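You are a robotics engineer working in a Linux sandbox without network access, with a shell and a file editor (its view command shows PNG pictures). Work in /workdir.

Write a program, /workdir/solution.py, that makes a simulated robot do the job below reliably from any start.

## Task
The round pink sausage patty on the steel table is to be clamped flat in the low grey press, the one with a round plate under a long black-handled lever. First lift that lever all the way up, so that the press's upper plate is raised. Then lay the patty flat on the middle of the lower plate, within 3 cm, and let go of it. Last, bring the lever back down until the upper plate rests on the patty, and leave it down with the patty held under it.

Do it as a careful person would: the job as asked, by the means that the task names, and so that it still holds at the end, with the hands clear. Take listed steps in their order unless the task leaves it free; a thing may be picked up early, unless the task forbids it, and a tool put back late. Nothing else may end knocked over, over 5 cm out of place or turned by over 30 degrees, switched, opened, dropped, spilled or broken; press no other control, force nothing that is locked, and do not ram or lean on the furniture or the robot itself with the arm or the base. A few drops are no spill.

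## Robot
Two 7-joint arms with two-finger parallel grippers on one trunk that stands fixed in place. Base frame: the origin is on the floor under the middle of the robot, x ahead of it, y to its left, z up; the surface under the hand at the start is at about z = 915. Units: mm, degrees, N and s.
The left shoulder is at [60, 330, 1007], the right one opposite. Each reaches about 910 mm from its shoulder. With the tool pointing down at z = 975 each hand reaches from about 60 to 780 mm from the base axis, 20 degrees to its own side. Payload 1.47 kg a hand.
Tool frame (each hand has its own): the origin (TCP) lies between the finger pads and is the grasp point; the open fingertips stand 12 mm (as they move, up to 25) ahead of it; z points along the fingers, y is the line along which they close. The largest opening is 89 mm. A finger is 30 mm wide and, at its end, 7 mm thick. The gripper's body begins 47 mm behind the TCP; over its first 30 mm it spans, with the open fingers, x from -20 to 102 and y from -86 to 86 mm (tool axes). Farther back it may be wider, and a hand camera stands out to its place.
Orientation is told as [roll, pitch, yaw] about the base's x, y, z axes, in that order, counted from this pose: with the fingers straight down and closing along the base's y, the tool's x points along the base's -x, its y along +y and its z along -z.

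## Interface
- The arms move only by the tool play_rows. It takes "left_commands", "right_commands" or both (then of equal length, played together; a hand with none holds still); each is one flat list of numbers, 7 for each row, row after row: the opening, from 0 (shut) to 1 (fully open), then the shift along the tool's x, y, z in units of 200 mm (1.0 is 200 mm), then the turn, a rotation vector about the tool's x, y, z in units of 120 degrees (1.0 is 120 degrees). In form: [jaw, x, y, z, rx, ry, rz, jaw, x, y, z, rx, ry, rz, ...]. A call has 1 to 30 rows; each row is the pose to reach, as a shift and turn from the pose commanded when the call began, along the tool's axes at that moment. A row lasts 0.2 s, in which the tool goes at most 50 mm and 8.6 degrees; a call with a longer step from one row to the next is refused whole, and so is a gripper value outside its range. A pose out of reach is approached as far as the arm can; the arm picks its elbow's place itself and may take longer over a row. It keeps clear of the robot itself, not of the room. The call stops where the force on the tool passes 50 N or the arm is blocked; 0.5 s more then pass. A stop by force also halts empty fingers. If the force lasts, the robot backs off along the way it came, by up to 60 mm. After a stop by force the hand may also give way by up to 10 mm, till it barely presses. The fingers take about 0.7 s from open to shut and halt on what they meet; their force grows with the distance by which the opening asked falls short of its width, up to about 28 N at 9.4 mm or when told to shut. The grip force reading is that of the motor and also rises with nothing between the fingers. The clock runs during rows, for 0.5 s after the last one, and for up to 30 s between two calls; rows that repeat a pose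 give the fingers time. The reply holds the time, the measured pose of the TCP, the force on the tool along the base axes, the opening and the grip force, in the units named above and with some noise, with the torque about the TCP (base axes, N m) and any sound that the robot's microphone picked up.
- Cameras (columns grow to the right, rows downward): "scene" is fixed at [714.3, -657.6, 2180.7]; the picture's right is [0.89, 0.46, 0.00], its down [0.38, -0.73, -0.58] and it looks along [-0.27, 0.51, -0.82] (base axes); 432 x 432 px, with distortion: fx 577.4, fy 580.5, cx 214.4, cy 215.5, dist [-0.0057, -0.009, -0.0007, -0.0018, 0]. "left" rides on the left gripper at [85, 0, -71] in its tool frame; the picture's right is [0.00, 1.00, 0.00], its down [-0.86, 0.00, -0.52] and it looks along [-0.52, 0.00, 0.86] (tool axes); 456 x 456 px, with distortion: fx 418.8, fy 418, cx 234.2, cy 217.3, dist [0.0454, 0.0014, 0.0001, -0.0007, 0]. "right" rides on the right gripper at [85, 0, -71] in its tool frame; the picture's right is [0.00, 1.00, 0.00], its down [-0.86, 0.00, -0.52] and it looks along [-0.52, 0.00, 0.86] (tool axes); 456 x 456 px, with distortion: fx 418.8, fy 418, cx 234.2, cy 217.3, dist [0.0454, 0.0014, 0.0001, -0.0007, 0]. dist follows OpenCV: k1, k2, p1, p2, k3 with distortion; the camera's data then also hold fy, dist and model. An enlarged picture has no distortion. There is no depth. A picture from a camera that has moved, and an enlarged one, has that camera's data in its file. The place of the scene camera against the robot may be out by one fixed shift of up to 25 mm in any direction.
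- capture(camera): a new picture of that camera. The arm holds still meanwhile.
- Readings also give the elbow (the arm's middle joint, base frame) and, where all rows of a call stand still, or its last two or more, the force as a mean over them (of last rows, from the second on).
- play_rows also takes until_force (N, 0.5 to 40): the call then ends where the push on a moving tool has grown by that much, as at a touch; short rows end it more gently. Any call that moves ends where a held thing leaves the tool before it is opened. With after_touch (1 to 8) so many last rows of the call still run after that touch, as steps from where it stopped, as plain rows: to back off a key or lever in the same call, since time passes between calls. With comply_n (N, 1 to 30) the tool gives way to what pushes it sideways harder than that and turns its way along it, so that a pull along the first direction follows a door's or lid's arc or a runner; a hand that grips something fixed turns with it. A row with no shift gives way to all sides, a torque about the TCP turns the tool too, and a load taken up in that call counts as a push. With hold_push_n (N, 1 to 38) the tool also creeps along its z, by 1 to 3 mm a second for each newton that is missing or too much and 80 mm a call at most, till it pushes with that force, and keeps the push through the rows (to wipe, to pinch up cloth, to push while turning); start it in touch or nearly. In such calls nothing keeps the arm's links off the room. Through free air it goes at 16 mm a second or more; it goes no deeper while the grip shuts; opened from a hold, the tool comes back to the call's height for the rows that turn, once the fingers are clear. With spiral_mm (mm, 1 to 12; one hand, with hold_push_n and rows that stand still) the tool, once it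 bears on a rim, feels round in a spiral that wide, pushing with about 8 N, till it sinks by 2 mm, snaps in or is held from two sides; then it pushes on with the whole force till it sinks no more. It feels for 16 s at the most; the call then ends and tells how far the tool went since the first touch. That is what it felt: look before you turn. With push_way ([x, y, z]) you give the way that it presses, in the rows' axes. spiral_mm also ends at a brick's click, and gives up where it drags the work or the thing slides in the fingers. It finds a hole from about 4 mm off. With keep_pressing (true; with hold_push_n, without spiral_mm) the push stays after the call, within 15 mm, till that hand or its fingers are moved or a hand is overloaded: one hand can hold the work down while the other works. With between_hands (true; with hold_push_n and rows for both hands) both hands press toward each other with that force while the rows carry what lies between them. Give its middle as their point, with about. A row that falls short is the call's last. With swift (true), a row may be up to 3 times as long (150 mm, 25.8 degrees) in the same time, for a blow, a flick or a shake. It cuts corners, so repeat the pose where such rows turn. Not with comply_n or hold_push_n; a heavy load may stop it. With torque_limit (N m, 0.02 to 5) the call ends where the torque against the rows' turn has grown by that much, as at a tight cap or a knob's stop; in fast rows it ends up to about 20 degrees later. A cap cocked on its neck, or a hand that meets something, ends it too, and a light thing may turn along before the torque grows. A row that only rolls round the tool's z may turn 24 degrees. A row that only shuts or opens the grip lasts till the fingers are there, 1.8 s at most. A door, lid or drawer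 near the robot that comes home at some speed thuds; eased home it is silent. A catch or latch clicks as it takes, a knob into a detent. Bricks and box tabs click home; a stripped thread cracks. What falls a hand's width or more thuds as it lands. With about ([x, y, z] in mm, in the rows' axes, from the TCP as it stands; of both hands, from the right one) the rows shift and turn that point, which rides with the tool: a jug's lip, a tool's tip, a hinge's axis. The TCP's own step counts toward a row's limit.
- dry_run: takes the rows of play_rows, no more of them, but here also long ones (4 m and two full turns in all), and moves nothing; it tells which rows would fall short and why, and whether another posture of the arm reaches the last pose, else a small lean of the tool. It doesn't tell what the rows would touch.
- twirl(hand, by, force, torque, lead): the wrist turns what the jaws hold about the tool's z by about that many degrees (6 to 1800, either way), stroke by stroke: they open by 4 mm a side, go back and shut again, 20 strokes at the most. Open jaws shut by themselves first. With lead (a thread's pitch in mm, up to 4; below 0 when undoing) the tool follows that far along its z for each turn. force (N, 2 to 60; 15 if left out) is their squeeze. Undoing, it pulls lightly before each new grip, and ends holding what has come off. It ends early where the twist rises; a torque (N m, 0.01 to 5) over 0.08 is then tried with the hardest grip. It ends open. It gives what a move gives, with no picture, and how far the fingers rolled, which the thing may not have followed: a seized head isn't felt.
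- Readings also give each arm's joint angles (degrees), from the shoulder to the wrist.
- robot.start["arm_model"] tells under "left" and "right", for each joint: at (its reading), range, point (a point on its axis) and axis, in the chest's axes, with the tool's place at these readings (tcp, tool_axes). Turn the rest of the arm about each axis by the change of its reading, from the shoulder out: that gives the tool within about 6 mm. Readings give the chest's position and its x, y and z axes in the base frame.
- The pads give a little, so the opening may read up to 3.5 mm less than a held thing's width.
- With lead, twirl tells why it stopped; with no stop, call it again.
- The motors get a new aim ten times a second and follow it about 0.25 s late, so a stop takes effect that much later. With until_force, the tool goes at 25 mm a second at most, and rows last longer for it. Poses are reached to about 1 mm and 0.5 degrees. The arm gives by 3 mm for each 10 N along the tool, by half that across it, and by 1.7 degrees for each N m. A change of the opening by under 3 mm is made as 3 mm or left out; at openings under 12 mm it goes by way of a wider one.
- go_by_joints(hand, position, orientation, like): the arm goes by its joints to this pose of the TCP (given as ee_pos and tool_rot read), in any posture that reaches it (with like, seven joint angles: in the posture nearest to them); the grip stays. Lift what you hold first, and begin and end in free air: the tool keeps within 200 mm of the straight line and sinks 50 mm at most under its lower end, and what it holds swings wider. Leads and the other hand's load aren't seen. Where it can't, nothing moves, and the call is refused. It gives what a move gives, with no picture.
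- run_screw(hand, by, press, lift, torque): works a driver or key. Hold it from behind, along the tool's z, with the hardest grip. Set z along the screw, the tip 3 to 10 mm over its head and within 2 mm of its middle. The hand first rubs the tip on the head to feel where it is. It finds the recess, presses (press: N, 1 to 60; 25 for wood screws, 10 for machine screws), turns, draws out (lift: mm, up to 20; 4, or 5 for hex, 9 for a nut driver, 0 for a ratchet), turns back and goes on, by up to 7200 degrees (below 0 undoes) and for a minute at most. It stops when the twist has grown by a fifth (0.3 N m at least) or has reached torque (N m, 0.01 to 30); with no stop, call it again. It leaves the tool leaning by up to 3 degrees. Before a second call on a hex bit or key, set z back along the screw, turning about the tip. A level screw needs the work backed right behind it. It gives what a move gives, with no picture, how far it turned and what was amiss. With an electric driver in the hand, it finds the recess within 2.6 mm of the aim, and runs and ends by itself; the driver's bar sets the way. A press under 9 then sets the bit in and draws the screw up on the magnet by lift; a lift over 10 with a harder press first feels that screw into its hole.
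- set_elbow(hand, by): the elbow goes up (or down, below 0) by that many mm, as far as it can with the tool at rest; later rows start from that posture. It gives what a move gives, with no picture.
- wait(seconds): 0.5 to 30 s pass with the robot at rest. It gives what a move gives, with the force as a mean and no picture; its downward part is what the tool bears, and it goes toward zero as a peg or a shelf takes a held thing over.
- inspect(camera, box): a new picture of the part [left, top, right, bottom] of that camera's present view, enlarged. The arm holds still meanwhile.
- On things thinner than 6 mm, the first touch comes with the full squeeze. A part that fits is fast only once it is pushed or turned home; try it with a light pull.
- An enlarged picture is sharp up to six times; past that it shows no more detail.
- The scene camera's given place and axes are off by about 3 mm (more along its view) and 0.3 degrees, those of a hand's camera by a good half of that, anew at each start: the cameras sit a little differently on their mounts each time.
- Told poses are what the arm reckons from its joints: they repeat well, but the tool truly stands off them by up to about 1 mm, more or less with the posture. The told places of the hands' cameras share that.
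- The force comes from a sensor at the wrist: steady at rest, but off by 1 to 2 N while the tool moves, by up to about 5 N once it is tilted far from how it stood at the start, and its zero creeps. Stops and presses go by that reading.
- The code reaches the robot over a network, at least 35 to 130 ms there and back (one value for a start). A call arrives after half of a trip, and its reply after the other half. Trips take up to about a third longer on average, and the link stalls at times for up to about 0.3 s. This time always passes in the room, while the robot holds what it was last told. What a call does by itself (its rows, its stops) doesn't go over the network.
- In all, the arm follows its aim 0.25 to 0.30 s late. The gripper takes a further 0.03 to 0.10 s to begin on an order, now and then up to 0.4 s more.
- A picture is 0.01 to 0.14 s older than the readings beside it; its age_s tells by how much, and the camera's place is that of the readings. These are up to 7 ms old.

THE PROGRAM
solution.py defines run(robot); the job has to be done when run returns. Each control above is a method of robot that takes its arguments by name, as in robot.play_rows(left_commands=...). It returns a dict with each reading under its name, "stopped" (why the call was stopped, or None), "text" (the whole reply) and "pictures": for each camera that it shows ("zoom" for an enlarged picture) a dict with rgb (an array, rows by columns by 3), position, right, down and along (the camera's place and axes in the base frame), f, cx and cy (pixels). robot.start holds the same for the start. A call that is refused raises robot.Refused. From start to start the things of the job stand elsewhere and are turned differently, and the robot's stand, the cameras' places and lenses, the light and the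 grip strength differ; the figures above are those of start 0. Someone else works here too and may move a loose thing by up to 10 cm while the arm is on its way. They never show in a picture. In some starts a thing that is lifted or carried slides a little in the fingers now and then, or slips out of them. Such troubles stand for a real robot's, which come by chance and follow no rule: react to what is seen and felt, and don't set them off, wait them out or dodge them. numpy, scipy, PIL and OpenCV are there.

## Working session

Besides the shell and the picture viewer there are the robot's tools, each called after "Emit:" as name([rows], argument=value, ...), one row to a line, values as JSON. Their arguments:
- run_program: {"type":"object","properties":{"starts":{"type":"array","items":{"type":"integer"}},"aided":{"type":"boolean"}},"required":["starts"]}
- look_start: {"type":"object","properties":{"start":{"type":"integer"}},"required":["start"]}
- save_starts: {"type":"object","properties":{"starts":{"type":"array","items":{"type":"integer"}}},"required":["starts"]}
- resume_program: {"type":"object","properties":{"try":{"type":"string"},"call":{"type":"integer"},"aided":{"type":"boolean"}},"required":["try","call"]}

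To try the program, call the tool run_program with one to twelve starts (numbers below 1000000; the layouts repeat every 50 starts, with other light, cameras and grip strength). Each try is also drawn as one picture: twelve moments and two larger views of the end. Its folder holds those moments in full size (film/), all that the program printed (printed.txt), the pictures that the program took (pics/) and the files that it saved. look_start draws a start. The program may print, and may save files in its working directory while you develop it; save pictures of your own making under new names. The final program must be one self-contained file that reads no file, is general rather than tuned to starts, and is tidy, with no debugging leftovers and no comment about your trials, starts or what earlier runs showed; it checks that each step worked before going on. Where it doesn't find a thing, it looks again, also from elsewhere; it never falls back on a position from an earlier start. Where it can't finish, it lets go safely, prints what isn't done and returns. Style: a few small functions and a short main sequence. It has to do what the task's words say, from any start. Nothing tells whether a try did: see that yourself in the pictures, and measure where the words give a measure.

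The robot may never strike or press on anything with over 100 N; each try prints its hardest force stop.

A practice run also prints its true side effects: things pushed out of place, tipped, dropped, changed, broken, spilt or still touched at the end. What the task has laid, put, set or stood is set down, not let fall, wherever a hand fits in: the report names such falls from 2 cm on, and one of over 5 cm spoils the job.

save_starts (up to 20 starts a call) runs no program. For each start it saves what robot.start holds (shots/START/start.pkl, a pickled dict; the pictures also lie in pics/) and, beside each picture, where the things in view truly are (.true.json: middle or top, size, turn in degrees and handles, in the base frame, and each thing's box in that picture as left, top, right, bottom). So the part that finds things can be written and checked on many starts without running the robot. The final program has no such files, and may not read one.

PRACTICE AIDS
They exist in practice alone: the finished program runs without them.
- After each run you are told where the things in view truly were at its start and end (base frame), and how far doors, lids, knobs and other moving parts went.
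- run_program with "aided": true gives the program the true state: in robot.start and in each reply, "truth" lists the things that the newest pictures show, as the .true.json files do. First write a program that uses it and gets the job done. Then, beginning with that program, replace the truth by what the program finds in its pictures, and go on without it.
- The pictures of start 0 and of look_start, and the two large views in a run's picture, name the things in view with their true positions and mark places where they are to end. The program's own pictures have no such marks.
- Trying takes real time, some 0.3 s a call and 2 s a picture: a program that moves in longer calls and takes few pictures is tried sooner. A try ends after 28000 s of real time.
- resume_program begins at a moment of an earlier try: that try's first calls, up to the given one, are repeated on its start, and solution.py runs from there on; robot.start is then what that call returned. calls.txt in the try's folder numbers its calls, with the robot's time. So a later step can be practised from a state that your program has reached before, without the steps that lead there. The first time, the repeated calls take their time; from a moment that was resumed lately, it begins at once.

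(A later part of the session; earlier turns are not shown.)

Emit:
run_program(starts=[7,22,23,30,57,73,80,41,8,9,36,37])

```text
start 7: the program ran to its end; ended at 449 s after 177 calls; force stops 3, the hardest at 78 N; side effects: none; picture: runs/013_start7/film.png
truly, at the start (base frame, mm): tortilla press lever middle [770.0, 58.0, 978.0], turned to 95.0 degrees (shut 0.0, open 102.0); sausage patty middle [507.0, -333.0, 921.0], turned 130.0 degrees; tortilla press plate top [686.0, 62.0, 930.0], turned 88.0 degrees; citrus press lever middle [558.0, -353.0, 1294.0], turned to -0.0 degrees (shut 0.0, open 110.0); can of tomato soup middle [352.0, 381.0, 971.0], turned 85.0 degrees; can opener head middle [667.0, 403.0, 1147.0], slid to 0.0 (shut 0.0, open 85.0); can opener crank middle [673.0, 457.0, 1274.0], turned to 0.0 degrees (shut 0.0, open 360.0); dough ball middle [358.0, -124.0, 939.0], turned 88.0 degrees; can of tomato soup middle [354.0, 477.0, 971.0], turned 88.0 degrees; dough ball middle [365.0, 36.0, 939.0], turned 88.0 degrees; dough ball middle [361.0, -44.0, 939.0], turned 88.0 degrees; small cookie sheet middle [361.0, -44.0, 927.0], turned 88.0 degrees
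truly, at the end (base frame, mm): tortilla press lever middle [769.0, 58.0, 986.0], turned to 92.3 degrees (shut 0.0, open 102.0); sausage patty middle [507.0, -333.0, 921.0], turned 130.0 degrees; tortilla press plate top [686.0, 62.0, 930.0], turned 88.0 degrees
truly, parts that move: tortilla press lever turns from 0 (shut) to 102 (open) degrees: 95 at the start, 92.3 to 95 on the way, 92.3 at the end; citrus press lever turns from 0 (shut) to 110 (open) degrees: -0 at the start, -0 to -0 on the way, -0 at the end; can opener head slides from 0 (shut) to 85 (open) mm: 0 at the start, 0 to 0 on the way, 0 at the end; can opener crank turns from 0 (shut) to 360 (open) degrees: 0 at the start, 0 to 0 on the way, 0 at the end
The patty is not clamped in the press: the lever stands at about 9 degrees, not at 100

start 22: the program ran to its end; ended at 193 s after 129 calls; force stops 0; side effects: none; picture: runs/013_start22/film.png
truly, at the start (base frame, mm): tortilla press lever middle [461.0, -109.0, 978.0], turned to 95.0 degrees (shut 0.0, open 102.0); sausage patty middle [347.0, -83.0, 921.0], turned -177.0 degrees; tortilla press plate top [545.0, -110.0, 930.0], turned -91.0 degrees; juice glass middle [414.0, 482.0, 958.0], turned -91.0 degrees; citrus press lever middle [662.0, 308.0, 1294.0], turned to -0.0 degrees (shut 0.0, open 110.0); orange half middle [349.0, 166.0, 933.0], turned -91.0 degrees; orange half middle [372.0, 79.0, 933.0], turned -91.0 degrees
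truly, at the end (base frame, mm): tortilla press lever middle [460.0, -109.0, 966.0], turned to 99.2 degrees (shut 0.0, open 102.0); sausage patty middle [547.0, -107.0, 936.0], turned -149.0 degrees; tortilla press plate top [545.0, -110.0, 930.0], turned -91.0 degrees
truly, parts that move: tortilla press lever turns from 0 (shut) to 102 (open) degrees: 95 at the start, -0 to 100.1 on the way, 99.2 at the end; citrus press lever turns from 0 (shut) to 110 (open) degrees: -0 at the start, -0 to -0 on the way, -0 at the end; can opener crank turns from 0 (shut) to 360 (open) degrees: 0 at the start, 0 to 0 on the way, 0 at the end; rolling pin drawer slides from 0 (shut) to 338 (open) mm: 0 at the start, 0 to 0 on the way, 0 at the end; scoop drawer slides from 0 (shut) to 338 (open) mm: 0 at the start, 0 to 0 on the way, 0 at the end

start 23: the program ran to its end; ended at 305 s after 164 calls; force stops 0; side effects: none; picture: runs/013_start23/film.png
truly, at the start (base frame, mm): tortilla press lever middle [750.0, 225.0, 978.0], turned to 95.0 degrees (shut 0.0, open 102.0); sausage patty middle [507.0, -190.0, 921.0], turned 40.0 degrees; tortilla press plate top [667.0, 219.0, 930.0], turned 94.0 degrees; citrus press lever middle [584.0, -207.0, 1294.0], turned to -0.0 degrees (shut 0.0, open 110.0); blender plug middle [298.0, -506.0, 990.0], turned 94.0 degrees; blender cord middle [354.0, -532.0, 928.0]; blender middle [497.0, -573.0, 990.0], turned 94.0 degrees; dough ball middle [360.0, -1.0, 939.0], turned 94.0 degrees; dough ball middle [350.0, 159.0, 939.0], turned 94.0 degrees
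truly, at the end (base frame, mm): tortilla press lever middle [751.0, 225.0, 966.0], turned to 99.3 degrees (shut 0.0, open 102.0); sausage patty middle [667.0, 217.0, 936.0], turned 96.0 degrees; tortilla press plate top [667.0, 219.0, 930.0], turned 94.0 degrees
truly, parts that move: tortilla press lever turns from 0 (shut) to 102 (open) degrees: 95 at the start, -0 to 100.1 on the way, 99.3 at the end; citrus press lever turns from 0 (shut) to 110 (open) degrees: -0 at the start, -0 to -0 on the way, -0 at the end; can opener head slides from 0 (shut) to 85 (open) mm: 0 at the start, 0 to 0 on the way, 0 at the end; rolling pin drawer slides from 0 (shut) to 338 (open) mm: 0 at the start, 0 to 0 on the way, 0 at the end

start 30: the program ran to its end; ended at 410 s after 201 calls; force stops 0; side effects: none; picture: runs/013_start30/film.png
truly, at the start (base frame, mm): tortilla press lever middle [735.0, 227.0, 978.0], turned to 95.0 degrees (shut 0.0, open 102.0); sausage patty middle [436.0, -147.0, 921.0], turned 104.0 degrees; tortilla press plate top [652.0, 218.0, 930.0], turned 96.0 degrees; citrus press lever middle [587.0, -211.0, 1294.0], turned to -0.0 degrees (shut 0.0, open 110.0); blender plug middle [314.0, -522.0, 990.0], turned 96.0 degrees; blender cord middle [371.0, -546.0, 928.0]; blender middle [517.0, -581.0, 990.0], turned 96.0 degrees; dough ball middle [355.0, -15.0, 939.0], turned 96.0 degrees; dough ball middle [338.0, 144.0, 939.0], turned 96.0 degrees
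truly, at the end (base frame, mm): tortilla press lever middle [735.0, 227.0, 978.0], turned to 95.0 degrees (shut 0.0, open 102.0); sausage patty middle [654.0, 217.0, 936.0], turned 25.0 degrees; tortilla press plate top [652.0, 218.0, 930.0], turned 96.0 degrees
truly, parts that move: tortilla press lever turns from 0 (shut) to 102 (open) degrees: 95 at the start, -0 to 95 on the way, 95 at the end; citrus press lever turns from 0 (shut) to 110 (open) degrees: -0 at the start, -0 to -0 on the way, -0 at the end; can opener head slides from 0 (shut) to 85 (open) mm: 0 at the start, 0 to 0 on the way, 0 at the end; rolling pin drawer slides from 0 (shut) to 338 (open) mm: 0 at the start, 0 to 0 on the way, 0 at the end

start 57: the program ran to its end; ended at 396 s after 186 calls; force stops 0; side effects: none; picture: runs/013_start57/film.png
truly, at the start (base frame, mm): tortilla press lever middle [770.0, 58.0, 978.0], turned to 95.0 degrees (shut 0.0, open 102.0); sausage patty middle [507.0, -333.0, 921.0], turned 130.0 degrees; tortilla press plate top [686.0, 62.0, 930.0], turned 88.0 degrees; citrus press lever middle [558.0, -353.0, 1294.0], turned to -0.0 degrees (shut 0.0, open 110.0); can of tomato soup middle [352.0, 380.0, 971.0], turned 86.0 degrees; can of tomato soup middle [354.0, 477.0, 971.0], turned 88.0 degrees; can opener head middle [667.0, 403.0, 1147.0], slid to 0.0 (shut 0.0, open 85.0); dough ball middle [358.0, -124.0, 939.0], turned 88.0 degrees; can opener crank middle [673.0, 457.0, 1274.0], turned to 0.0 degrees (shut 0.0, open 360.0); blender plug middle [241.0, -620.0, 990.0], turned 88.0 degrees; blender jug middle [434.0, -683.0, 1168.0], turned 88.0 degrees; blender lid middle [432.0, -708.0, 1277.0], turned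 88.0 degrees; dough ball middle [361.0, -44.0, 939.0], turned 88.0 degrees; dough ball middle [365.0, 36.0, 939.0], turned 88.0 degrees; small cookie sheet middle [361.0, -44.0, 927.0], turned 88.0 degrees; blender cord middle [294.0, -651.0, 928.0]
truly, at the end (base frame, mm): tortilla press lever middle [770.0, 58.0, 977.0], turned to 95.1 degrees (shut 0.0, open 102.0); sausage patty middle [699.0, 62.0, 936.0], turned -117.0 degrees; tortilla press plate top [686.0, 62.0, 930.0], turned 88.0 degrees
truly, parts that move: tortilla press lever turns from 0 (shut) to 102 (open) degrees: 95 at the start, -0 to 95.1 on the way, 95.1 at the end; citrus press lever turns from 0 (shut) to 110 (open) degrees: -0 at the start, -0 to -0 on the way, -0 at the end; can opener head slides from 0 (shut) to 85 (open) mm: 0 at the start, 0 to 0 on the way, 0 at the end; can opener crank turns from 0 (shut) to 360 (open) degrees: 0 at the start, 0 to 0 on the way, 0 at the end; blender speed dial turns from 0 (shut) to 120 (open) degrees: 0 at the start, 0 to 0 on the way, 0 at the end

start 73: the program ran to its end; ended at 433 s after 214 calls; force stops 0; side effects: none; picture: runs/013_start73/film.png
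truly, at the start (base frame, mm): tortilla press lever middle [750.0, 225.0, 978.0], turned to 95.0 degrees (shut 0.0, open 102.0); sausage patty middle [507.0, -190.0, 921.0], turned 40.0 degrees; tortilla press plate top [667.0, 219.0, 930.0], turned 94.0 degrees; citrus press lever middle [584.0, -207.0, 1294.0], turned to -0.0 degrees (shut 0.0, open 110.0); blender plug middle [298.0, -506.0, 990.0], turned 94.0 degrees; blender jug middle [496.0, -548.0, 1168.0], turned 94.0 degrees; blender lid middle [497.0, -573.0, 1277.0], turned 94.0 degrees; blender cord middle [354.0, -532.0, 928.0]; blender middle [497.0, -573.0, 990.0], turned 94.0 degrees; dough ball middle [360.0, -1.0, 939.0], turned 94.0 degrees
truly, at the end (base frame, mm): tortilla press lever middle [751.0, 225.0, 966.0], turned to 99.3 degrees (shut 0.0, open 102.0); sausage patty middle [667.0, 216.0, 936.0], turned 103.0 degrees; tortilla press plate top [667.0, 219.0, 930.0], turned 94.0 degrees
truly, parts that move: tortilla press lever turns from 0 (shut) to 102 (open) degrees: 95 at the start, -0 to 100 on the way, 99.3 at the end; citrus press lever turns from 0 (shut) to 110 (open) degrees: -0 at the start, -0 to -0 on the way, -0 at the end; can opener head slides from 0 (shut) to 85 (open) mm: 0 at the start, 0 to 0 on the way, 0 at the end; can opener crank turns from 0 (shut) to 360 (open) degrees: 0 at the start, 0 to 0 on the way, 0 at the end; rolling pin drawer slides from 0 (shut) to 338 (open) mm: 0 at the start, 0 to 0 on the way, 0 at the end; scoop drawer slides from 0 (shut) to 338 (open) mm: 0 at the start, 0 to 0 on the way, 0 at the end

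start 80: the program ran to its end; ended at 329 s after 163 calls; force stops 0; side effects: none; picture: runs/013_start80/film.png
truly, at the start (base frame, mm): tortilla press lever middle [735.0, 227.0, 978.0], turned to 95.0 degrees (shut 0.0, open 102.0); sausage patty middle [436.0, -147.0, 921.0], turned 104.0 degrees; tortilla press plate top [652.0, 218.0, 930.0], turned 96.0 degrees; citrus press lever middle [587.0, -211.0, 1294.0], turned to -0.0 degrees (shut 0.0, open 110.0); blender plug middle [314.0, -522.0, 990.0], turned 96.0 degrees; blender jug middle [514.0, -556.0, 1168.0], turned 96.0 degrees; blender lid middle [517.0, -581.0, 1277.0], turned 96.0 degrees; blender cord middle [371.0, -546.0, 928.0]; blender middle [517.0, -581.0, 990.0], turned 96.0 degrees; dough ball middle [355.0, -15.0, 939.0], turned 96.0 degrees; blender speed dial middle [609.0, -571.0, 1000.0], turned to 0.0 degrees (shut 0.0, open 120.0)
truly, at the end (base frame, mm): tortilla press lever middle [736.0, 227.0, 966.0], turned to 99.2 degrees (shut 0.0, open 102.0); sausage patty middle [649.0, 214.0, 936.0], turned -166.0 degrees; tortilla press plate top [652.0, 218.0, 930.0], turned 96.0 degrees
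truly, parts that move: tortilla press lever turns from 0 (shut) to 102 (open) degrees: 95 at the start, -0 to 100 on the way, 99.2 at the end; citrus press lever turns from 0 (shut) to 110 (open) degrees: -0 at the start, -0 to -0 on the way, -0 at the end; blender speed dial turns from 0 (shut) to 120 (open) degrees: 0 at the start, 0 to 0 on the way, 0 at the end

start 41: the program ran to its end; ended at 643 s after 279 calls; force stops 0; side effects: none; picture: runs/013_start41/film.png
truly, at the start (base frame, mm): tortilla press lever middle [432.0, -126.0, 978.0], turned to 95.0 degrees (shut 0.0, open 102.0); sausage patty middle [685.0, 220.0, 921.0], turned -154.0 degrees; tortilla press plate top [516.0, -128.0, 930.0], turned -91.0 degrees; juice glass middle [390.0, 465.0, 958.0], turned -91.0 degrees; citrus press lever middle [636.0, 289.0, 1294.0], turned to -0.0 degrees (shut 0.0, open 110.0); orange half middle [496.0, 145.0, 933.0], turned -91.0 degrees; strawberry middle [454.0, 632.0, 947.0], turned -91.0 degrees; orange half middle [518.0, 59.0, 933.0], turned -91.0 degrees
truly, at the end (base frame, mm): tortilla press lever middle [626.0, -131.0, 1124.0], turned to -0.0 degrees (shut 0.0, open 102.0); sausage patty middle [685.0, 221.0, 921.0], turned -154.0 degrees; tortilla press plate top [516.0, -128.0, 930.0], turned -91.0 degrees; orange half middle [518.0, 59.0, 933.0], turned -91.0 degrees; rolling pin drawer middle [516.0, -258.0, 799.0], slid to 0.0 (shut 0.0, open 338.0); orange half middle [496.0, 145.0, 933.0], turned -91.0 degrees; can opener head middle [543.0, -469.0, 1147.0], slid to 0.0 (shut 0.0, open 85.0); dough ball middle [837.0, -96.0, 939.0], turned -91.0 degrees; dough ball middle [839.0, -16.0,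 939.0], turned -91.0 degrees; small cookie sheet middle [839.0, -16.0, 927.0], turned -91.0 degrees; dough ball middle [841.0, 64.0, 939.0], turned -91.0 degrees
truly, parts that move: tortilla press lever turns from 0 (shut) to 102 (open) degrees: 95 at the start, -0 to 95.1 on the way, -0 at the end; citrus press lever turns from 0 (shut) to 110 (open) degrees: -0 at the start, -0 to -0 on the way, -0 at the end; can opener head slides from 0 (shut) to 85 (open) mm: 0 at the start, 0 to 0 on the way, 0 at the end; rolling pin drawer slides from 0 (shut) to 338 (open) mm: 0 at the start, 0 to 0 on the way, 0 at the end; scoop drawer slides from 0 (shut) to 338 (open) mm: 0 at the start, 0 to 0 on the way, 0 at the end; blender speed dial turns from 0 (shut) to 120 (open) degrees: 0 at the start, 0 to 0 on the way, 0 at the end
The patty is not clamped in the press: it could not be brought onto the plate

start 8: the program ran to its end; ended at 188 s after 133 calls; force stops 0; side effects: none; picture: runs/013_start8/film.png
truly, at the start (base frame, mm): tortilla press lever middle [484.0, -76.0, 978.0], turned to 95.0 degrees (shut 0.0, open 102.0); sausage patty middle [575.0, 173.0, 921.0], turned -44.0 degrees; tortilla press plate top [568.0, -75.0, 930.0], turned -89.0 degrees; citrus press lever middle [673.0, 346.0, 1294.0], turned to -0.0 degrees (shut 0.0, open 110.0); orange half middle [402.0, 195.0, 933.0], turned -89.0 degrees; juice glass middle [420.0, 513.0, 958.0], turned -89.0 degrees; orange half middle [427.0, 110.0, 933.0], turned -89.0 degrees
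truly, at the end (base frame, mm): tortilla press lever middle [484.0, -77.0, 966.0], turned to 99.3 degrees (shut 0.0, open 102.0); sausage patty middle [573.0, -71.0, 936.0], turned -75.0 degrees; tortilla press plate top [568.0, -75.0, 930.0], turned -89.0 degrees
truly, parts that move: tortilla press lever turns from 0 (shut) to 102 (open) degrees: 95 at the start, -0 to 100.2 on the way, 99.3 at the end; citrus press lever turns from 0 (shut) to 110 (open) degrees: -0 at the start, -0 to -0 on the way, -0 at the end; rolling pin drawer slides from 0 (shut) to 338 (open) mm: 0 at the start, 0 to 0 on the way, 0 at the end

start 9: the program ran to its end; ended at 200 s after 133 calls; force stops 0; side effects: none; picture: runs/013_start9/film.png
truly, at the start (base frame, mm): tortilla press lever middle [477.0, -147.0, 978.0], turned to 95.0 degrees (shut 0.0, open 102.0); sausage patty middle [644.0, 94.0, 921.0], turned -109.0 degrees; tortilla press plate top [561.0, -153.0, 930.0], turned -94.0 degrees; juice glass middle [462.0, 445.0, 958.0], turned -94.0 degrees; citrus press lever middle [700.0, 258.0, 1294.0], turned to -0.0 degrees (shut 0.0, open 110.0); orange half middle [499.0, 125.0, 933.0], turned -94.0 degrees
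truly, at the end (base frame, mm): tortilla press lever middle [476.0, -147.0, 966.0], turned to 99.3 degrees (shut 0.0, open 102.0); sausage patty middle [559.0, -151.0, 937.0], turned -91.0 degrees; tortilla press plate top [561.0, -153.0, 930.0], turned -94.0 degrees
truly, parts that move: tortilla press lever turns from 0 (shut) to 102 (open) degrees: 95 at the start, -0 to 100.2 on the way, 99.3 at the end; citrus press lever turns from 0 (shut) to 110 (open) degrees: -0 at the start, -0 to -0 on the way, -0 at the end; rolling pin drawer slides from 0 (shut) to 338 (open) mm: 0 at the start, 0 to 0 on the way, 0 at the end; scoop drawer slides from 0 (shut) to 338 (open) mm: 0 at the start, 0 to 0 on the way, 0 at the end

start 36: the program ran to its end; ended at 189 s after 123 calls; force stops 0; side effects: none; picture: runs/013_start36/film.png
truly, at the start (base frame, mm): tortilla press lever middle [433.0, -108.0, 978.0], turned to 95.0 degrees (shut 0.0, open 102.0); sausage patty middle [478.0, 41.0, 921.0], turned 41.0 degrees; tortilla press plate top [517.0, -117.0, 930.0], turned -96.0 degrees; orange half middle [426.0, 270.0, 933.0], turned -96.0 degrees; juice glass middle [441.0, 484.0, 958.0], turned -96.0 degrees; citrus press lever middle [672.0, 288.0, 1294.0], turned to -0.0 degrees (shut 0.0, open 110.0); orange half middle [441.0, 182.0, 933.0], turned -96.0 degrees; can opener crank middle [504.0, -512.0, 1274.0], turned to 0.0 degrees (shut 0.0, open 360.0); can opener head middle [514.0, -459.0, 1147.0], slid to 0.0 (shut 0.0, open 85.0)
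truly, at the end (base frame, mm): tortilla press lever middle [433.0, -108.0, 966.0], turned to 99.3 degrees (shut 0.0, open 102.0); sausage patty middle [516.0, -117.0, 936.0], turned 45.0 degrees; tortilla press plate top [517.0, -117.0, 930.0], turned -96.0 degrees
truly, parts that move: tortilla press lever turns from 0 (shut) to 102 (open) degrees: 95 at the start, -0 to 100 on the way, 99.3 at the end; citrus press lever turns from 0 (shut) to 110 (open) degrees: -0 at the start, -0 to -0 on the way, -0 at the end; can opener crank turns from 0 (shut) to 360 (open) degrees: 0 at the start, 0 to 0 on the way, 0 at the end; can opener head slides from 0 (shut) to 85 (open) mm: 0 at the start, 0 to 0 on the way, 0 at the end; rolling pin drawer slides from 0 (shut) to 338 (open) mm: 0 at the start, 0 to 0 on the way, 0 at the end; scoop drawer slides from 0 (shut) to 338 (open) mm: 0 at the start, 0 to 0 on the way, 0 at the end

start 37: the program ran to its end; ended at 240 s after 157 calls; force stops 0; side effects: none; picture: runs/013_start37/film.png
truly, at the start (base frame, mm): tortilla press lever middle [408.0, -56.0, 978.0], turned to 95.0 degrees (shut 0.0, open 102.0); sausage patty middle [358.0, 114.0, 921.0], turned -21.0 degrees; can opener head middle [555.0, -385.0, 1147.0], slid to 0.0 (shut 0.0, open 85.0); can opener crank middle [556.0, -439.0, 1274.0], turned to 0.0 degrees (shut 0.0, open 360.0); citrus press lever middle [564.0, 379.0, 1294.0], turned to -0.0 degrees (shut 0.0, open 110.0); orange half middle [335.0, 287.0, 933.0], turned -76.0 degrees; orange half middle [360.0, 217.0, 933.0], turned -85.0 degrees; juice glass middle [301.0, 527.0, 958.0], turned -85.0 degrees
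truly, at the end (base frame, mm): tortilla press lever middle [407.0, -56.0, 966.0], turned to 99.3 degrees (shut 0.0, open 102.0); sausage patty middle [493.0, -47.0, 936.0], turned -43.0 degrees; tortilla press plate top [491.0, -49.0, 930.0], turned -85.0 degrees
truly, parts that move: tortilla press lever turns from 0 (shut) to 102 (open) degrees: 95 at the start, -0 to 100.2 on the way, 99.3 at the end; can opener head slides from 0 (shut) to 85 (open) mm: 0 at the start, 0 to 0 on the way, 0 at the end; can opener crank turns from 0 (shut) to 360 (open) degrees: 0 at the start, 0 to 0 on the way, 0 at the end; citrus press lever turns from 0 (shut) to 110 (open) degrees: -0 at the start, -0 to -0 on the way, -0 at the end
```

```bash
cd /workdir; cat > dev/lg.sh <<'E'
#!/bin/sh
# lg.sh run  -> compact log
sed -E 's/, /,/g; s/ +/ /g; s/\[ /[/g; s/; the commanded.*//; s/stopped in row/STOP/; s/\((left|right) hand\)//' /workdir/runs/$1/log.txt
E
chmod +x dev/lg.sh; dev/lg.sh 013_start7 | grep -v 'go_b.*\] *$' | grep -v 'Plan right' | sed -n '8,75p' | cut -c1-210
```

```text
>> fit_press Press [619. 64.8 357.4] fruit [] [0.3s]
>> note_fruit None [array([750.3,-216.2, 915. ]),array([728.2,-128.8, 915. ])] [0.1s]
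 disc [393.3 -109.1 915. ] 0.0
>> find_patty None [0.0s]
>> search Plan left score 0.19 room 0.37 choice [38. 22. 0. 83. 38. 100. 88.] q [-122. -62. 106. 95. 146. 71. -48.] [0.8s]
>> search Plan left score 0.21 room 0.41 choice [28. 33. 0. 84. 30. 100. 83.] q [-119. -72. 97. 96. 154. 75. -41.] [3.7s]
>> search Plan left score 0.21 room 0.41 choice [0. 1. 0. 84. 26. 100. 79.] q [-119. -73. 97. 96. 154. 75. -41.] [6.0s]
>> search Plan left score 0.21 room 0.41 choice [0. 27. 0. 83. 25. 100. 79.] q [61. 73. -84. 96. 154. 75. -40.] [5.6s]
#19 play n3 62.1 l [80.7,330.1,1355.1] [-0.1,20.1,-179.9] F [0.3,0.1,-0.4] op 56.0 0.1 q [0 -55 0 80 0 135 0] 
#28 play n6 78.8 l [858.5,56.8,992.7] [77.2,34.1,-141.2] F [0.6,0.1,-0.6] op 56.0 0.1 q [-129 -78 102 70 156 60 -37] 
#29 play n3 80.5 l [859.6,57.9,990.4] [77.8,34.5,-141.0] F [2.0,2.7,-0.4] op 25.6 27.6 q [-130 -78 102 70 157 61 -38] 
#30 play n3 81.9 l [858.6,56.7,992.2] [77.5,34.1,-140.7] F [1.1,1.8,-2.1] op 30.4 1.6 q [-129 -78 102 70 156 60 -37] 
#31 play n4 83.9 l [858.7,58.5,996.9] [77.2,35.7,-144.1] F [8.0,1.2,-22.2] op 33.6 9.7 q [-131 -77 102 70 156 64 -38] 
#32 play n4 86.0 l [854.4,68.1,1000.2] [76.7,39.1,-145.8] F [4.3,2.5,-6.5] op 31.4 3.2 q [-131 -77 101 72 155 67 -42] STOP 4 : the arm was blocked (hand on something outside)
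#33 play n4 87.9 l [856.0,70.3,1002.4] [77.0,38.9,-146.2] F [3.7,1.9,-6.3] op 31.4 3.4 q [-132 -76 102 71 155 68 -42] STOP 4 : the arm was blocked (hand on something outside)
#34 play n2 89.0 l [858.4,64.0,1000.6] [77.7,35.1,-140.9] F [1.8,8.0,-5.1] op 31.7 4.5 q [-129 -76 103 71 155 61 -38] 
#35 play n1 89.8 l [859.0,59.8,998.4] [77.8,34.9,-141.4] F [2.9,10.2,-6.1] op 32.0 5.1 q [-130 -76 103 70 155 61 -38] 
#36 play n1 90.7 l [859.0,59.2,998.1] [77.4,35.2,-141.8] F [2.9,12.2,-7.8] op 32.3 6.6 q [-130 -76 103 70 155 61 -38] 
#37 play n1 91.5 l [859.0,59.0,998.2] [78.0,34.9,-141.4] F [4.1,13.6,-8.5] op 32.6 7.6 q [-130 -76 103 70 155 61 -38] 
#38 play n1 92.3 l [858.9,58.8,998.4] [77.8,34.9,-141.5] F [5.8,15.0,-9.4] op 33.3 8.6 q [-130 -76 103 70 155 61 -38] 
#39 play n1 93.2 l [859.0,58.4,998.7] [77.6,34.9,-141.6] F [7.5,16.2,-10.2] op 33.6 9.9 q [-130 -76 103 70 155 61 -38] 
#40 play n1 94.1 l [858.7,57.9,998.5] [77.3,34.8,-142.0] F [8.6,17.1,-11.7] op 33.6 10.4 q [-130 -76 103 70 155 61 -38] 
#41 play n1 94.9 l [858.6,58.0,998.3] [78.1,35.2,-141.6] F [11.2,17.6,-12.6] op 33.9 11.4 q [-130 -76 103 70 156 62 -39] 
#42 play n3 96.4 l [856.3,48.8,1006.7] [78.4,35.7,-142.3] F [8.4,11.7,-5.1] op 58.2 6.5 q [-129 -76 103 70 155 62 -39] 
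#43 play n6 97.8 l [849.6,49.3,1003.2] [78.8,35.5,-143.1] F [0.0,2.3,-6.7] op 57.3 2.9 q [-129 -76 103 72 156 64 -40] STOP 2 : the force on the tool changed by as much as was asked
#44 play n6 99.2 l [844.1,57.2,1005.7] [78.9,35.8,-143.0] F [1.4,3.7,-4.0] op 57.3 2.6 q [-128 -75 103 75 155 65 -41] STOP 2 : the force on the tool changed by as much as was asked
#45 play n5 100.5 l [841.3,60.9,1006.8] [79.1,36.1,-142.8] F [1.3,3.2,-3.9] op 57.0 2.6 q [-127 -74 103 77 155 66 -42] STOP 2 : the force on the tool changed by as much as was asked
#46 go_b dq32 102.8 l [835.9,60.5,1006.9] [74.9,40.4,-146.0] F [6.9,3.1,-8.4] op 57.6 4.6 q [-125 -74 101 78 153 66 -44] stopped : the force on the tool passed its limit at 73 N (the readings are from after the
#47 go_b dq20 105.4 l [831.1,57.8,1015.7] [72.6,41.3,-148.3] F [1.1,2.2,-2.8] op 73.6 4.5 q [-125 -71 102 78 148 66 -45] stopped : the force on the tool passed its limit at 58 N (the readings are from after the
#48 go_b dq33 106.5 l [828.6,56.3,1015.2] [68.1,42.7,-150.7] F [4.6,2.4,-6.3] op 73.3 2.9 q [-124 -70 102 78 143 64 -45] stopped : the force on the tool passed its limit at 78 N (the readings are from after the
>> work_lever False angle 6.7 [36.2s]
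#56 capture {'camera': 'scene'}
>> lever_angle 6.5 [0.0s]
>> search Plan left score 0.21 room 0.42 choice [24. 15. 0. 83. 35. 100. 87.] q [61. 70. -82. 97. 154. 75. -44.] [0.7s]
>> search Plan left score 0.22 room 0.43 choice [33. 37. 0. 83. 28. 100. 81.] q [61. 71. -82. 97. 154. 75. -43.] [3.3s]
>> search Plan left score 0.22 room 0.43 choice [27. 12. 0. 83. 25. 100. 79.] q [-118. -71. 97. 97. 155. 75. -43.] [5.5s]
>> search Plan left score 0.22 room 0.43 choice [25. 6. 0. 83. 25. 100. 78.] q [-118. -71. 98. 97. 154. 75. -43.] [5.9s]
#64 play n6 165.6 l [857.8,56.2,1000.0] [78.4,35.0,-140.5] F [0.2,0.2,-0.6] op 56.0 0.0 q [-129 -76 103 71 156 60 -39] 
#65 play n3 167.2 l [858.7,58.3,996.8] [79.0,35.4,-140.4] F [2.4,1.8,-0.6] op 25.6 27.7 q [-129 -76 103 71 157 61 -40] 
#66 play n3 168.7 l [858.4,57.0,999.1] [78.7,35.1,-140.1] F [2.2,2.3,-3.5] op 30.7 2.1 q [-129 -76 103 71 156 60 -39] 
#67 play n4 170.7 l [856.7,59.1,1002.8] [77.8,36.3,-143.9] F [8.7,1.6,-22.5] op 33.3 10.2 q [-131 -76 103 70 155 64 -40] 
#68 play n4 172.6 l [852.7,68.5,1005.5] [78.1,40.5,-144.8] F [4.6,2.5,-3.7] op 30.4 2.8 q [-130 -76 102 73 156 67 -45] STOP 4 : the arm was blocked (hand on something outside)
#69 play n5 175.3 l [853.1,68.4,1006.3] [77.8,39.9,-145.8] F [3.5,2.7,-3.7] op 31.4 2.7 q [-131 -75 103 72 155 67 -44] STOP 5 : the arm was blocked (hand on something outside)
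#70 play n2 176.4 l [856.7,60.6,1004.5] [78.7,35.9,-140.4] F [2.1,5.9,-4.1] op 31.7 3.5 q [-129 -75 104 72 155 61 -40] 
#71 play n1 177.2 l [858.2,58.7,1003.7] [79.1,35.8,-140.4] F [1.4,7.7,-4.5] op 31.7 3.6 q [-129 -75 104 71 156 61 -40] 
#72 play n1 178.1 l [858.3,57.9,1003.2] [78.4,36.0,-141.4] F [2.5,8.0,-4.6] op 32.0 3.9 q [-130 -75 104 70 155 61 -40] 
#73 play n1 178.9 l [858.2,57.8,1003.4] [78.5,36.0,-141.2] F [6.5,8.1,-5.4] op 32.0 4.5 q [-130 -75 104 71 155 61 -40] 
#74 play n1 179.8 l [858.2,57.8,1003.6] [78.9,35.9,-140.7] F [8.2,9.6,-6.0] op 32.3 5.3 q [-130 -75 104 71 156 61 -40] 
#75 play n1 180.6 l [858.0,57.9,1004.0] [79.0,36.0,-140.7] F [10.6,9.7,-7.3] op 32.6 6.7 q [-129 -75 104 71 156 61 -40] 
#76 play n1 181.5 l [858.0,57.8,1004.1] [78.9,36.0,-140.6] F [13.9,10.0,-7.2] op 32.6 7.4 q [-129 -75 104 71 156 61 -40] 
#77 play n1 182.3 l [858.0,57.9,1004.1] [78.8,35.9,-140.8] F [12.3,10.9,-7.3] op 33.3 7.9 q [-130 -75 104 71 155 61 -40] 
#78 play n3 185.0 l [858.4,58.4,1003.2] [78.7,35.9,-140.9] F [0.3,0.2,-0.7] op 55.7 0.0 q [-130 -75 104 71 155 61 -40] 
#79 play n6 187.5 l [827.6,71.0,1012.2] [79.5,36.1,-141.4] F [0.6,2.4,-2.2] op 56.0 2.0 q [-124 -71 103 83 154 67 -44] STOP 4 : the force on the tool changed by as much as was asked
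#80 play n4 190.4 l [798.0,114.2,1015.3] [78.9,35.9,-140.9] F [0.3,0.1,-0.8] op 55.7 0.2 q [-120 -68 101 95 152 74 -46] 
>> work_lever False angle 7.7 [34.0s]
#88 capture {'camera': 'scene'}
>> lever_angle 6.5 [0.0s]
>> search Plan left score 0.20 room 0.37 choice [6. 27. 24. 84. 11. 100. 86.] q [-120. -71. 98. 93. 156. 72. -44.] [0.9s]
>> search Plan left score 0.22 room 0.43 choice [3. 0. 0. 83. 26. 100. 81.] q [-118. -70. 98. 97. 154. 75. -45.] [3.8s]
>> search Plan left score 0.22 room 0.43 choice [25. 45. 0. 83. 26. 100. 79.] q [-118. -71. 98. 97. 155. 75. -44.] [5.8s]
>> search Plan left score 0.22 room 0.44 choice [0. 5. 0. 83. 27. 100. 82.] q [62. 71. -83. 97. 155. 75. -44.] [5.8s]
#95 play n6 248.5 l [857.5,56.4,1005.2] [79.3,36.2,-140.2] F [-0.1,0.2,-0.6] op 55.7 0.0 q [-129 -76 103 71 156 60 -40] 
#96 play n3 250.1 l [859.1,60.7,1001.1] [78.3,36.1,-140.6] F [3.1,3.8,-0.6] op 24.0 27.6 q [-129 -76 103 71 156 60 -40] 
#97 play n3 252.0 l [859.1,60.7,1001.1] [78.2,36.1,-140.6] F [0.3,0.2,-0.5] op 29.4 0.0 q [-129 -76 103 71 156 60 -40] 
#98 play n4 254.0 l [856.5,61.0,1005.6] [79.0,37.0,-142.5] F [11.4,4.3,-23.1] op 33.6 11.4 q [-130 -76 103 71 156 64 -41] 
#99 play n4 256.0 l [852.1,68.2,1006.2] [78.1,41.1,-144.8] F [3.1,1.6,-2.4] op 30.4 1.9 q [-130 -76 102 73 156 67 -46] STOP 4 : the arm was blocked (hand on something outside)
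#100 play n5 258.7 l [853.2,69.5,1008.3] [78.1,40.3,-145.1] F [3.3,1.6,-3.0] op 30.4 2.0 q [-131 -75 103 72 155 67 -45] STOP 5 : the arm was blocked (hand on something outside)
#101 play n2 260.2 l [857.1,61.1,1005.4] [79.5,36.1,-139.8] F [2.0,5.5,-3.5] op 30.7 2.6 q [-129 -75 104 72 156 60 -41] 
```

```bash
cd /workdir; for i in 30 57; do echo == $i; dev/lg.sh 013_start$i | grep -v 'go_b.*\] *$' | tail -20 | cut -c1-190; done
```

```text
== 30
#180 play n4 379.4 l [831.3,244.0,1167.1] [73.1,48.8,-166.0] F [-8.3,-19.9,14.3] op 33.6 10.9 q [-6 49 -7 45 85 74 -51] 
#181 play n4 380.9 l [856.6,244.9,1128.5] [78.7,42.6,-156.2] F [-5.4,-18.5,15.4] op 33.6 10.5 q [-6 51 -5 48 89 67 -50] 
#182 play n4 382.3 l [876.2,246.4,1086.6] [81.8,36.8,-149.2] F [-4.0,-18.3,17.1] op 33.6 10.5 q [-5 54 -3 50 93 61 -49] 
#183 play n4 383.7 l [889.3,247.1,1041.7] [83.1,30.3,-141.6] F [-0.3,-17.9,17.8] op 33.6 10.7 q [-3 54 -4 56 100 54 -50] 
#184 play n4 385.7 l [895.1,246.7,1011.2] [82.4,26.7,-137.8] F [-2.0,-1.3,2.0] op 30.4 1.6 q [-2 55 -2 58 103 50 -51] STOP 4 : the arm was blocked (hand on something outside)
#185 play n1 387.0 l [895.7,246.6,1010.7] [82.6,26.3,-137.8] F [-1.9,-0.4,3.6] op 31.2 1.7 q [-2 55 -2 58 103 50 -51] 
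#186 play n1 387.9 l [895.6,246.7,1010.5] [82.1,26.0,-138.0] F [-2.6,-0.9,6.2] op 31.6 3.7 q [-2 55 -2 58 102 49 -50] 
#187 play n1 388.7 l [896.0,246.6,1010.0] [82.2,26.1,-138.0] F [-4.3,-0.7,7.7] op 31.9 4.9 q [-2 55 -2 57 103 50 -50] 
#188 play n1 389.5 l [896.6,245.8,1009.6] [82.0,25.4,-138.1] F [-5.7,-0.3,10.3] op 32.4 5.8 q [-2 56 -2 57 102 50 -49] 
#189 play n1 390.3 l [895.4,245.7,1009.3] [81.8,26.5,-138.2] F [0.1,-1.7,6.4] op 31.6 3.2 q [-2 55 -2 58 102 49 -50] 
#190 play n1 391.2 l [894.2,246.7,1009.7] [82.2,26.6,-138.4] F [0.2,-2.9,2.6] op 30.8 2.1 q [-2 55 -2 58 102 50 -51] 
#191 play n3 393.0 l [894.1,247.0,1009.6] [82.2,26.7,-138.4] F [0.4,0.3,-0.3] op 56.4 0.1 q [-2 55 -2 58 102 50 -51] 
#192 play n6 397.1 l [833.4,310.3,1017.6] [81.8,26.4,-138.0] F [0.2,0.2,-0.1] op 56.4 0.2 q [-9 41 -2 80 103 57 -58] 
>> work_lever True angle 5.0 [8.3s]
#200 capture {'camera': 'scene'}
>> lever_angle 4.5 [0.0s]
#201 capture {'camera': 'scene'}
 disc [695.7 172. 930. ] 0.19
>> find_patty None [0.0s]
>> is_clamped True [0.0s]
== 57
>> search Plan right score -0.60 room -0.60 choice [68. 14. 47. 8. 24. 4. 58.] q [-113. -104. 76. 80. -175. 43. -14.] [0.1s]
>> search Plan left score 0.41 room 0.73 choice [27. 0. 50. 83. 83. 93. 95.] q [-133. -61. 114. 83. 144. 69. -47.] [3.4s]
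>> search Plan right score 0.34 room 0.66 choice [84. 47. 0. 23. 22. 15. 0.] q [11. 42. 9. 77. 116. 34. -70.] [3.4s]
#167 play n6 369.2 l [895.6,57.7,1003.6] [80.8,31.2,-140.9] F [-1.4,0.6,0.1] op 56.4 0.0 q [-144 -75 116 50 148 54 -37] 
#168 play n3 370.8 l [895.4,56.9,1003.3] [80.9,31.2,-140.9] F [-0.8,0.6,-0.3] op 23.6 28.4 q [-144 -75 116 50 148 54 -37] 
#169 play n3 372.2 l [895.4,57.0,1003.3] [80.9,31.2,-140.9] F [-0.7,0.5,-0.2] op 30.4 0.0 q [-144 -75 116 50 148 54 -37] 
#170 play n1 373.0 l [895.5,57.4,1001.6] [80.6,30.8,-141.1] F [-0.7,0.2,-0.1] op 30.4 0.1 q [-144 -75 116 50 148 54 -37] 
#171 play n1 374.6 l [895.9,56.3,999.2] [80.4,30.5,-141.3] F [-1.9,-0.4,1.6] op 30.8 1.0 q [-145 -75 116 49 148 53 -36] 
#172 play n1 375.4 l [896.1,56.4,998.9] [79.9,30.5,-141.7] F [-3.2,-0.3,4.5] op 31.2 2.7 q [-145 -76 116 48 147 54 -36] 
#173 play n1 376.2 l [896.1,56.2,998.7] [79.9,30.0,-141.5] F [-3.1,-0.7,6.6] op 31.5 3.2 q [-145 -75 116 48 147 53 -35] 
#174 play n1 377.0 l [896.0,56.1,998.5] [79.8,30.9,-141.7] F [-0.4,-1.1,3.3] op 30.8 1.7 q [-145 -75 116 49 147 54 -36] 
#175 play n3 378.4 l [895.6,57.2,996.7] [79.8,30.9,-141.2] F [-0.8,0.1,0.0] op 56.0 0.0 q [-144 -75 116 50 147 53 -36] 
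#176 play n6 382.6 l [837.4,117.2,1010.0] [79.8,30.9,-141.2] F [-0.4,0.4,0.0] op 56.0 0.0 q [-133 -62 114 81 145 68 -46] 
>> work_lever True angle 5.0 [10.3s]
#185 capture {'camera': 'scene'}
>> lever_angle 5.0 [0.0s]
#186 capture {'camera': 'scene'}
 disc [706.3 69.7 930. ] 0.25
>> find_patty None [0.0s]
>> is_clamped True [0.1s]
```

```bash
cd /workdir; dev/lg.sh 013_start41 | grep -v 'go_b.*\] *$' | grep -E 'plan_carry|disc|home_in|pinch|STOP' | head -50 | cut -c1-170; echo; dev/lg.sh 013_start57 | grep -v 'go_b.*\] *$' | grep -v search | tail -36 | head -18 | cut -c1-190; echo;  dev/lg.sh 013_start73 | grep -E 'work_lever|plan_carry|home_in None|pinch|STOP' | cut -c1-200
```

```text
 disc [304.9 -284.3 915. ] 0.0
 disc [688.2 224.3 915. ] 0.97
>> plan_carry (Plan left score 0.21 room 0.67 choice [78. 22. 0. 1. 47. 50. 43. 74.] q [54. 40. -49. 71. 0. 76. 83.],[516.4 -128.2 930. ]) [19.6s]
 disc [685.1 220.9 915. ] 1.0
 disc [685.7 220.9 915. ] 1.0
>> home_in Plan left score 0.21 room 0.67 choice [78. 22. 0. 1. 47. 50. 43. 74.] q [54. 40. -49. 71. 0. 76. 83.] [0.3s]
#74 play n9 125.1 l [684.1,217.7,944.8] [-0.2,29.0,-111.1] F [0.3,-0.1,0.3] op 88.7 0.4 q [52 41 -46 81 -1 65 84] STOP 9 : the force on the tool changed by as much as was
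#75 play n3 126.3 l [683.9,217.8,944.7] [-0.2,29.0,-111.1] F [-0.1,0.1,0.6] op 88.7 0.0 q [52 41 -46 81 -1 65 84] STOP 3 : the force on the tool changed by as much as was
>> pinch_patty False [0.0s]
 disc [686. 220.8 915. ] 1.0
>> plan_carry (Plan left score 0.21 room 0.68 choice [30. 67. 19. 2. 54. 61. 9. 72.] q [57. 46. -63. 68. 20. 81. -108.],[516.4 -128.2 930. ]) [19.7s]
 disc [685.5 216.8 915. ] 0.86
 disc [684.1 213.4 916.1] 0.94
>> home_in Plan left score 0.21 room 0.68 choice [30. 67. 19. 2. 54. 61. 9. 72.] q [57. 46. -63. 68. 20. 81. -108.] [0.3s]
#89 play n9 168.6 l [684.3,212.9,943.7] [0.1,-21.0,69.2] F [0.2,-0.2,1.2] op 88.7 0.1 q [55 46 -58 78 18 69 -108] STOP 9 : the force on the tool changed by as much as was
>> pinch_patty True [0.0s]
 disc [491.9 -73.7 930. ] 0.0
 disc [687.9 223.9 915. ] 0.97
>> plan_carry (Plan left score 0.22 room 0.68 choice [27. 67. 16. 16. 53. 58. 10. 85.] q [-126. -42. 127. 69. 9. 78. -102.],[516.4 -128.2 930. ]) [19.1s]
 disc [685.5 216.4 915. ] 0.86
 disc [684.4 213.4 916.1] 0.97
>> home_in Plan left score 0.22 room 0.68 choice [27. 67. 16. 16. 53. 58. 10. 85.] q [-126. -42. 127. 69. 9. 78. -102.] [0.3s]
#114 play n9 230.6 l [684.1,213.1,944.1] [0.1,-23.6,69.2] F [0.5,-0.5,0.7] op 88.7 0.3 q [-125 -45 124 79 14 68 -105] STOP 9 : the force on the tool changed by as much as
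>> pinch_patty True [0.0s]
 disc [495.8 -71.5 930. ] 0.0
 disc [688.2 224.3 915. ] 0.94
>> plan_carry (Plan left score 0.21 room 0.67 choice [76. 22. 19. 0. 62. 71. 6. 31.] q [-117. -55. 104. 69. 27. 81. 69.],[516.4 -128.2 930. ]) [20.2s]
 disc [685.1 220.9 915. ] 1.0
 disc [685.5 220.7 916.1] 1.0
>> home_in Plan left score 0.21 room 0.67 choice [76. 22. 19. 0. 62. 71. 6. 31.] q [-117. -55. 104. 69. 27. 81. 69.] [0.3s]
#137 play n9 291.8 l [683.8,218.1,944.7] [-0.3,27.4,-110.8] F [0.4,-0.3,1.3] op 88.7 0.3 q [-116 -59 105 79 32 71 66] STOP 9 : the force on the tool changed by as much as
#138 play n3 293.1 l [684.0,218.2,944.6] [-0.4,27.4,-110.9] F [0.5,0.1,0.8] op 88.7 0.7 q [-116 -59 105 79 32 71 66] STOP 3 : the force on the tool changed by as much as 
>> pinch_patty True [0.0s]
 disc [383.3 -127.5 915. ] 0.0
 disc [687.9 224.3 915. ] 0.97
>> plan_carry (Plan left score 0.21 room 0.68 choice [27. 67. 18. 0. 58. 65. 35. 60.] q [52. 40. -50. 69. 6. 78. -100.],[516.4 -128.2 930. ]) [19.2s]
 disc [685.5 216.8 915. ] 0.86
 disc [684.1 213.4 916.1] 0.86
>> home_in Plan left score 0.21 room 0.68 choice [27. 67. 18. 0. 58. 65. 35. 60.] q [52. 40. -50. 69. 6. 78. -100.] [0.3s]
#162 play n9 356.3 l [684.1,213.7,944.0] [0.1,-24.3,70.0] F [0.5,0.0,1.1] op 88.7 0.9 q [49 40 -44 79 3 67 -98] STOP 9 : the force on the tool changed by as much as was a
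>> pinch_patty True [0.0s]
 disc [494.3 -72.8 930. ] 0.0
 disc [688.2 224.3 915. ] 0.97
>> plan_carry (Plan left score 0.21 room 0.67 choice [76. 22. 17. 0. 63. 71. 0. 51.] q [57. 44. -57. 69. 10. 78. 78.],[516.4 -128.2 930. ]) [20.5s]
 disc [685.6 220.8 915. ] 1.0
 disc [685.6 221.5 916.1] 1.0
>> home_in Plan left score 0.21 room 0.67 choice [76. 22. 17. 0. 63. 71. 0. 51.] q [57. 44. -57. 69. 10. 78. 78.] [0.3s]
#188 play n9 420.0 l [684.6,217.5,944.4] [-0.1,26.7,-110.3] F [0.6,0.0,1.0] op 88.7 0.0 q [56 45 -55 80 10 66 78] STOP 9 : the force on the tool changed by as much as was
>> pinch_patty True [0.0s]
 disc [391.9 -99.2 916.5] 0.0

#136 play n4 303.1 l [635.1,60.9,1255.4] [-74.5,86.6,41.2] F [-17.9,-13.6,-5.6] op 34.0 10.9 q [-7 2 18 104 100 54 -112] 
#137 play n4 304.6 l [673.5,60.0,1250.3] [78.8,86.7,-165.7] F [-18.2,-20.2,-4.0] op 34.4 11.0 q [-6 10 18 96 97 53 -105] 
#138 play n4 306.0 l [710.7,65.2,1240.2] [90.8,80.2,-153.2] F [-17.5,-19.8,0.0] op 34.0 11.0 q [-6 17 18 88 96 53 -98] 
#139 play n4 307.4 l [747.3,64.8,1223.0] [90.6,73.4,-152.1] F [-15.9,-20.1,4.2] op 34.0 10.8 q [-4 24 18 81 95 50 -92] 
#140 play n4 308.8 l [781.6,65.7,1200.0] [90.3,66.9,-150.6] F [-14.2,-18.4,6.5] op 34.0 9.9 q [-2 32 17 74 94 48 -86] 
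#141 play n4 310.2 l [811.8,63.7,1173.5] [89.2,60.0,-149.9] F [-12.3,-18.0,9.1] op 34.0 10.3 q [0 38 16 66 92 46 -79] 
#142 play n4 311.6 l [838.5,62.5,1142.3] [87.3,53.4,-149.2] F [-9.9,-17.4,10.3] op 33.6 9.6 q [2 45 15 60 91 43 -72] 
#143 play n4 313.0 l [860.4,61.2,1108.5] [85.3,47.5,-148.0] F [-7.3,-17.0,12.2] op 33.6 8.8 q [4 51 14 54 90 40 -65] 
#144 play n4 314.4 l [878.0,59.9,1070.1] [83.3,41.0,-146.6] F [-5.6,-15.6,12.0] op 33.6 9.4 q [6 57 13 49 89 37 -58] 
#145 play n4 315.8 l [889.9,58.6,1031.5] [80.6,35.3,-145.0] F [-2.7,-15.8,13.3] op 33.6 9.0 q [8 61 12 45 88 33 -52] 
#146 play n4 317.2 l [895.0,57.6,999.2] [77.6,30.7,-143.6] F [-2.9,-15.7,13.0] op 33.6 9.1 q [9 64 11 43 87 30 -46] 
#147 play n1 318.0 l [895.2,57.6,998.5] [77.0,30.4,-144.1] F [-2.5,-17.2,12.4] op 33.6 9.2 q [10 64 10 42 86 30 -44] 
#148 play n1 319.2 l [895.2,57.5,999.6] [77.1,30.3,-144.0] F [-2.6,-0.6,0.2] op 30.4 0.5 q [10 64 11 43 86 30 -44] STOP 1 : the arm was blocked (forearm on something outside)
#149 play n1 320.0 l [894.5,56.6,1000.6] [78.1,31.1,-144.0] F [-0.9,0.1,-1.2] op 30.4 0.1 q [9 64 12 43 87 30 -47] 
#150 play n3 321.4 l [895.1,57.5,1003.9] [78.4,31.4,-143.7] F [-0.8,0.2,0.0] op 56.4 0.1 q [9 64 12 43 87 30 -47] 
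#151 play n6 325.4 l [839.4,119.7,1015.8] [78.3,31.1,-143.8] F [-0.6,0.2,-0.3] op 56.4 0.1 q [-3 44 18 74 99 34 -64] 
>> work_lever False angle 5.0 [12.9s]
#158 capture {'camera': 'scene'}

#34 play n4 69.6 l [773.8,242.2,1183.3] [87.6,63.4,-145.2] F [8.6,2.9,-3.5] op 31.2 4.9 q [-136 -56 94 90 144 97 -67] STOP 4 : the arm was blocked (hand on something outside)
#37 play n5 75.8 l [671.1,240.9,1241.9] [75.9,82.7,-161.7] F [7.0,3.7,-1.3] op 31.6 4.2 q [-122 -51 77 106 138 111 -84] STOP 5 : the arm was blocked (hand on something outside)
#47 play n6 86.0 l [671.5,207.9,1235.3] [64.5,82.4,-179.1] F [6.2,1.5,-0.8] op 56.8 3.2 q [-124 -52 79 102 138 114 -84] STOP 1 : the force on the tool changed by as much as was asked
>> work_lever False angle 69.3 [14.3s]
>> work_lever True angle 100.5 [4.3s]
>> plan_carry (Plan right score 0.53 room 0.92 choice [99. 85. 77. 30. 54. 23. 8. 52.] q [18. -13. 28. 136. -52. 63. 114.],[507.8 378.5 915. ]) [28.5s]
>> pinch_patty True [0.0s]
#106 play n30 205.8 r [516.2,-50.8,971.5] [0.5,50.9,168.3] F [-0.6,-0.5,-0.4] op 70.0 0.0 q [15 -1 27 130 -72 42 108] STOP 9 : the held thing left the tool
>> plan_carry (Plan left score 0.67 room 1.00 choice [30. 52. 52. 75. 54. 1. 71. 41.] q [-5. 31. 71. 92. -51. 75. -97.],[507.8 378.5 915. ]) [33.2s]
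>> pinch_patty True [0.0s]
#128 play n21 280.8 l [501.0,380.7,939.4] [-0.1,-20.5,12.6] F [-0.6,0.0,1.4] op 73.6 7.3 q [-108 50 111 139 -66 59 -128] STOP 21 : the force on the tool changed by as much as was asked
>> plan_carry (Plan left score 0.72 room 0.85 choice [43. 20. 47. 32. 74. 50. 30. 56.] q [-93. 32. 100. 107. -25. 83. 74.],[668.6 218.7 930. ]) [5.9s]
>> pinch_patty True [0.0s]
#145 play n20 314.1 l [605.2,344.9,969.3] [-0.2,-7.1,-121.6] F [-0.2,-0.3,0.7] op 70.8 0.2 q [-58 38 73 92 -30 80 77] STOP 7 : the held thing left the tool
>> plan_carry (Plan left score 0.78 room 0.82 choice [43. 10. 63. 7. 55. 52. 29. 67.] q [-56. 31. 69. 86. -25. 90. 33.],[668.6 218.7 930. ]) [5.7s]
>> pinch_patty True [0.0s]
#183 play n4 395.2 l [778.6,230.0,1233.1] [117.8,62.8,-117.4] F [-6.5,-0.1,2.6] op 30.4 2.7 q [-35 29 40 84 100 54 -96] STOP 4 : the arm was blocked (hand on something outside)
#202 play n1 415.8 l [913.8,241.7,983.6] [80.1,23.8,-137.2] F [-2.7,-0.5,4.5] op 30.8 2.1 q [-11 64 23 49 79 37 -44] STOP 1 : the arm was blocked (forearm on something outside)
>> work_lever True angle 0.4 [8.0s]
```

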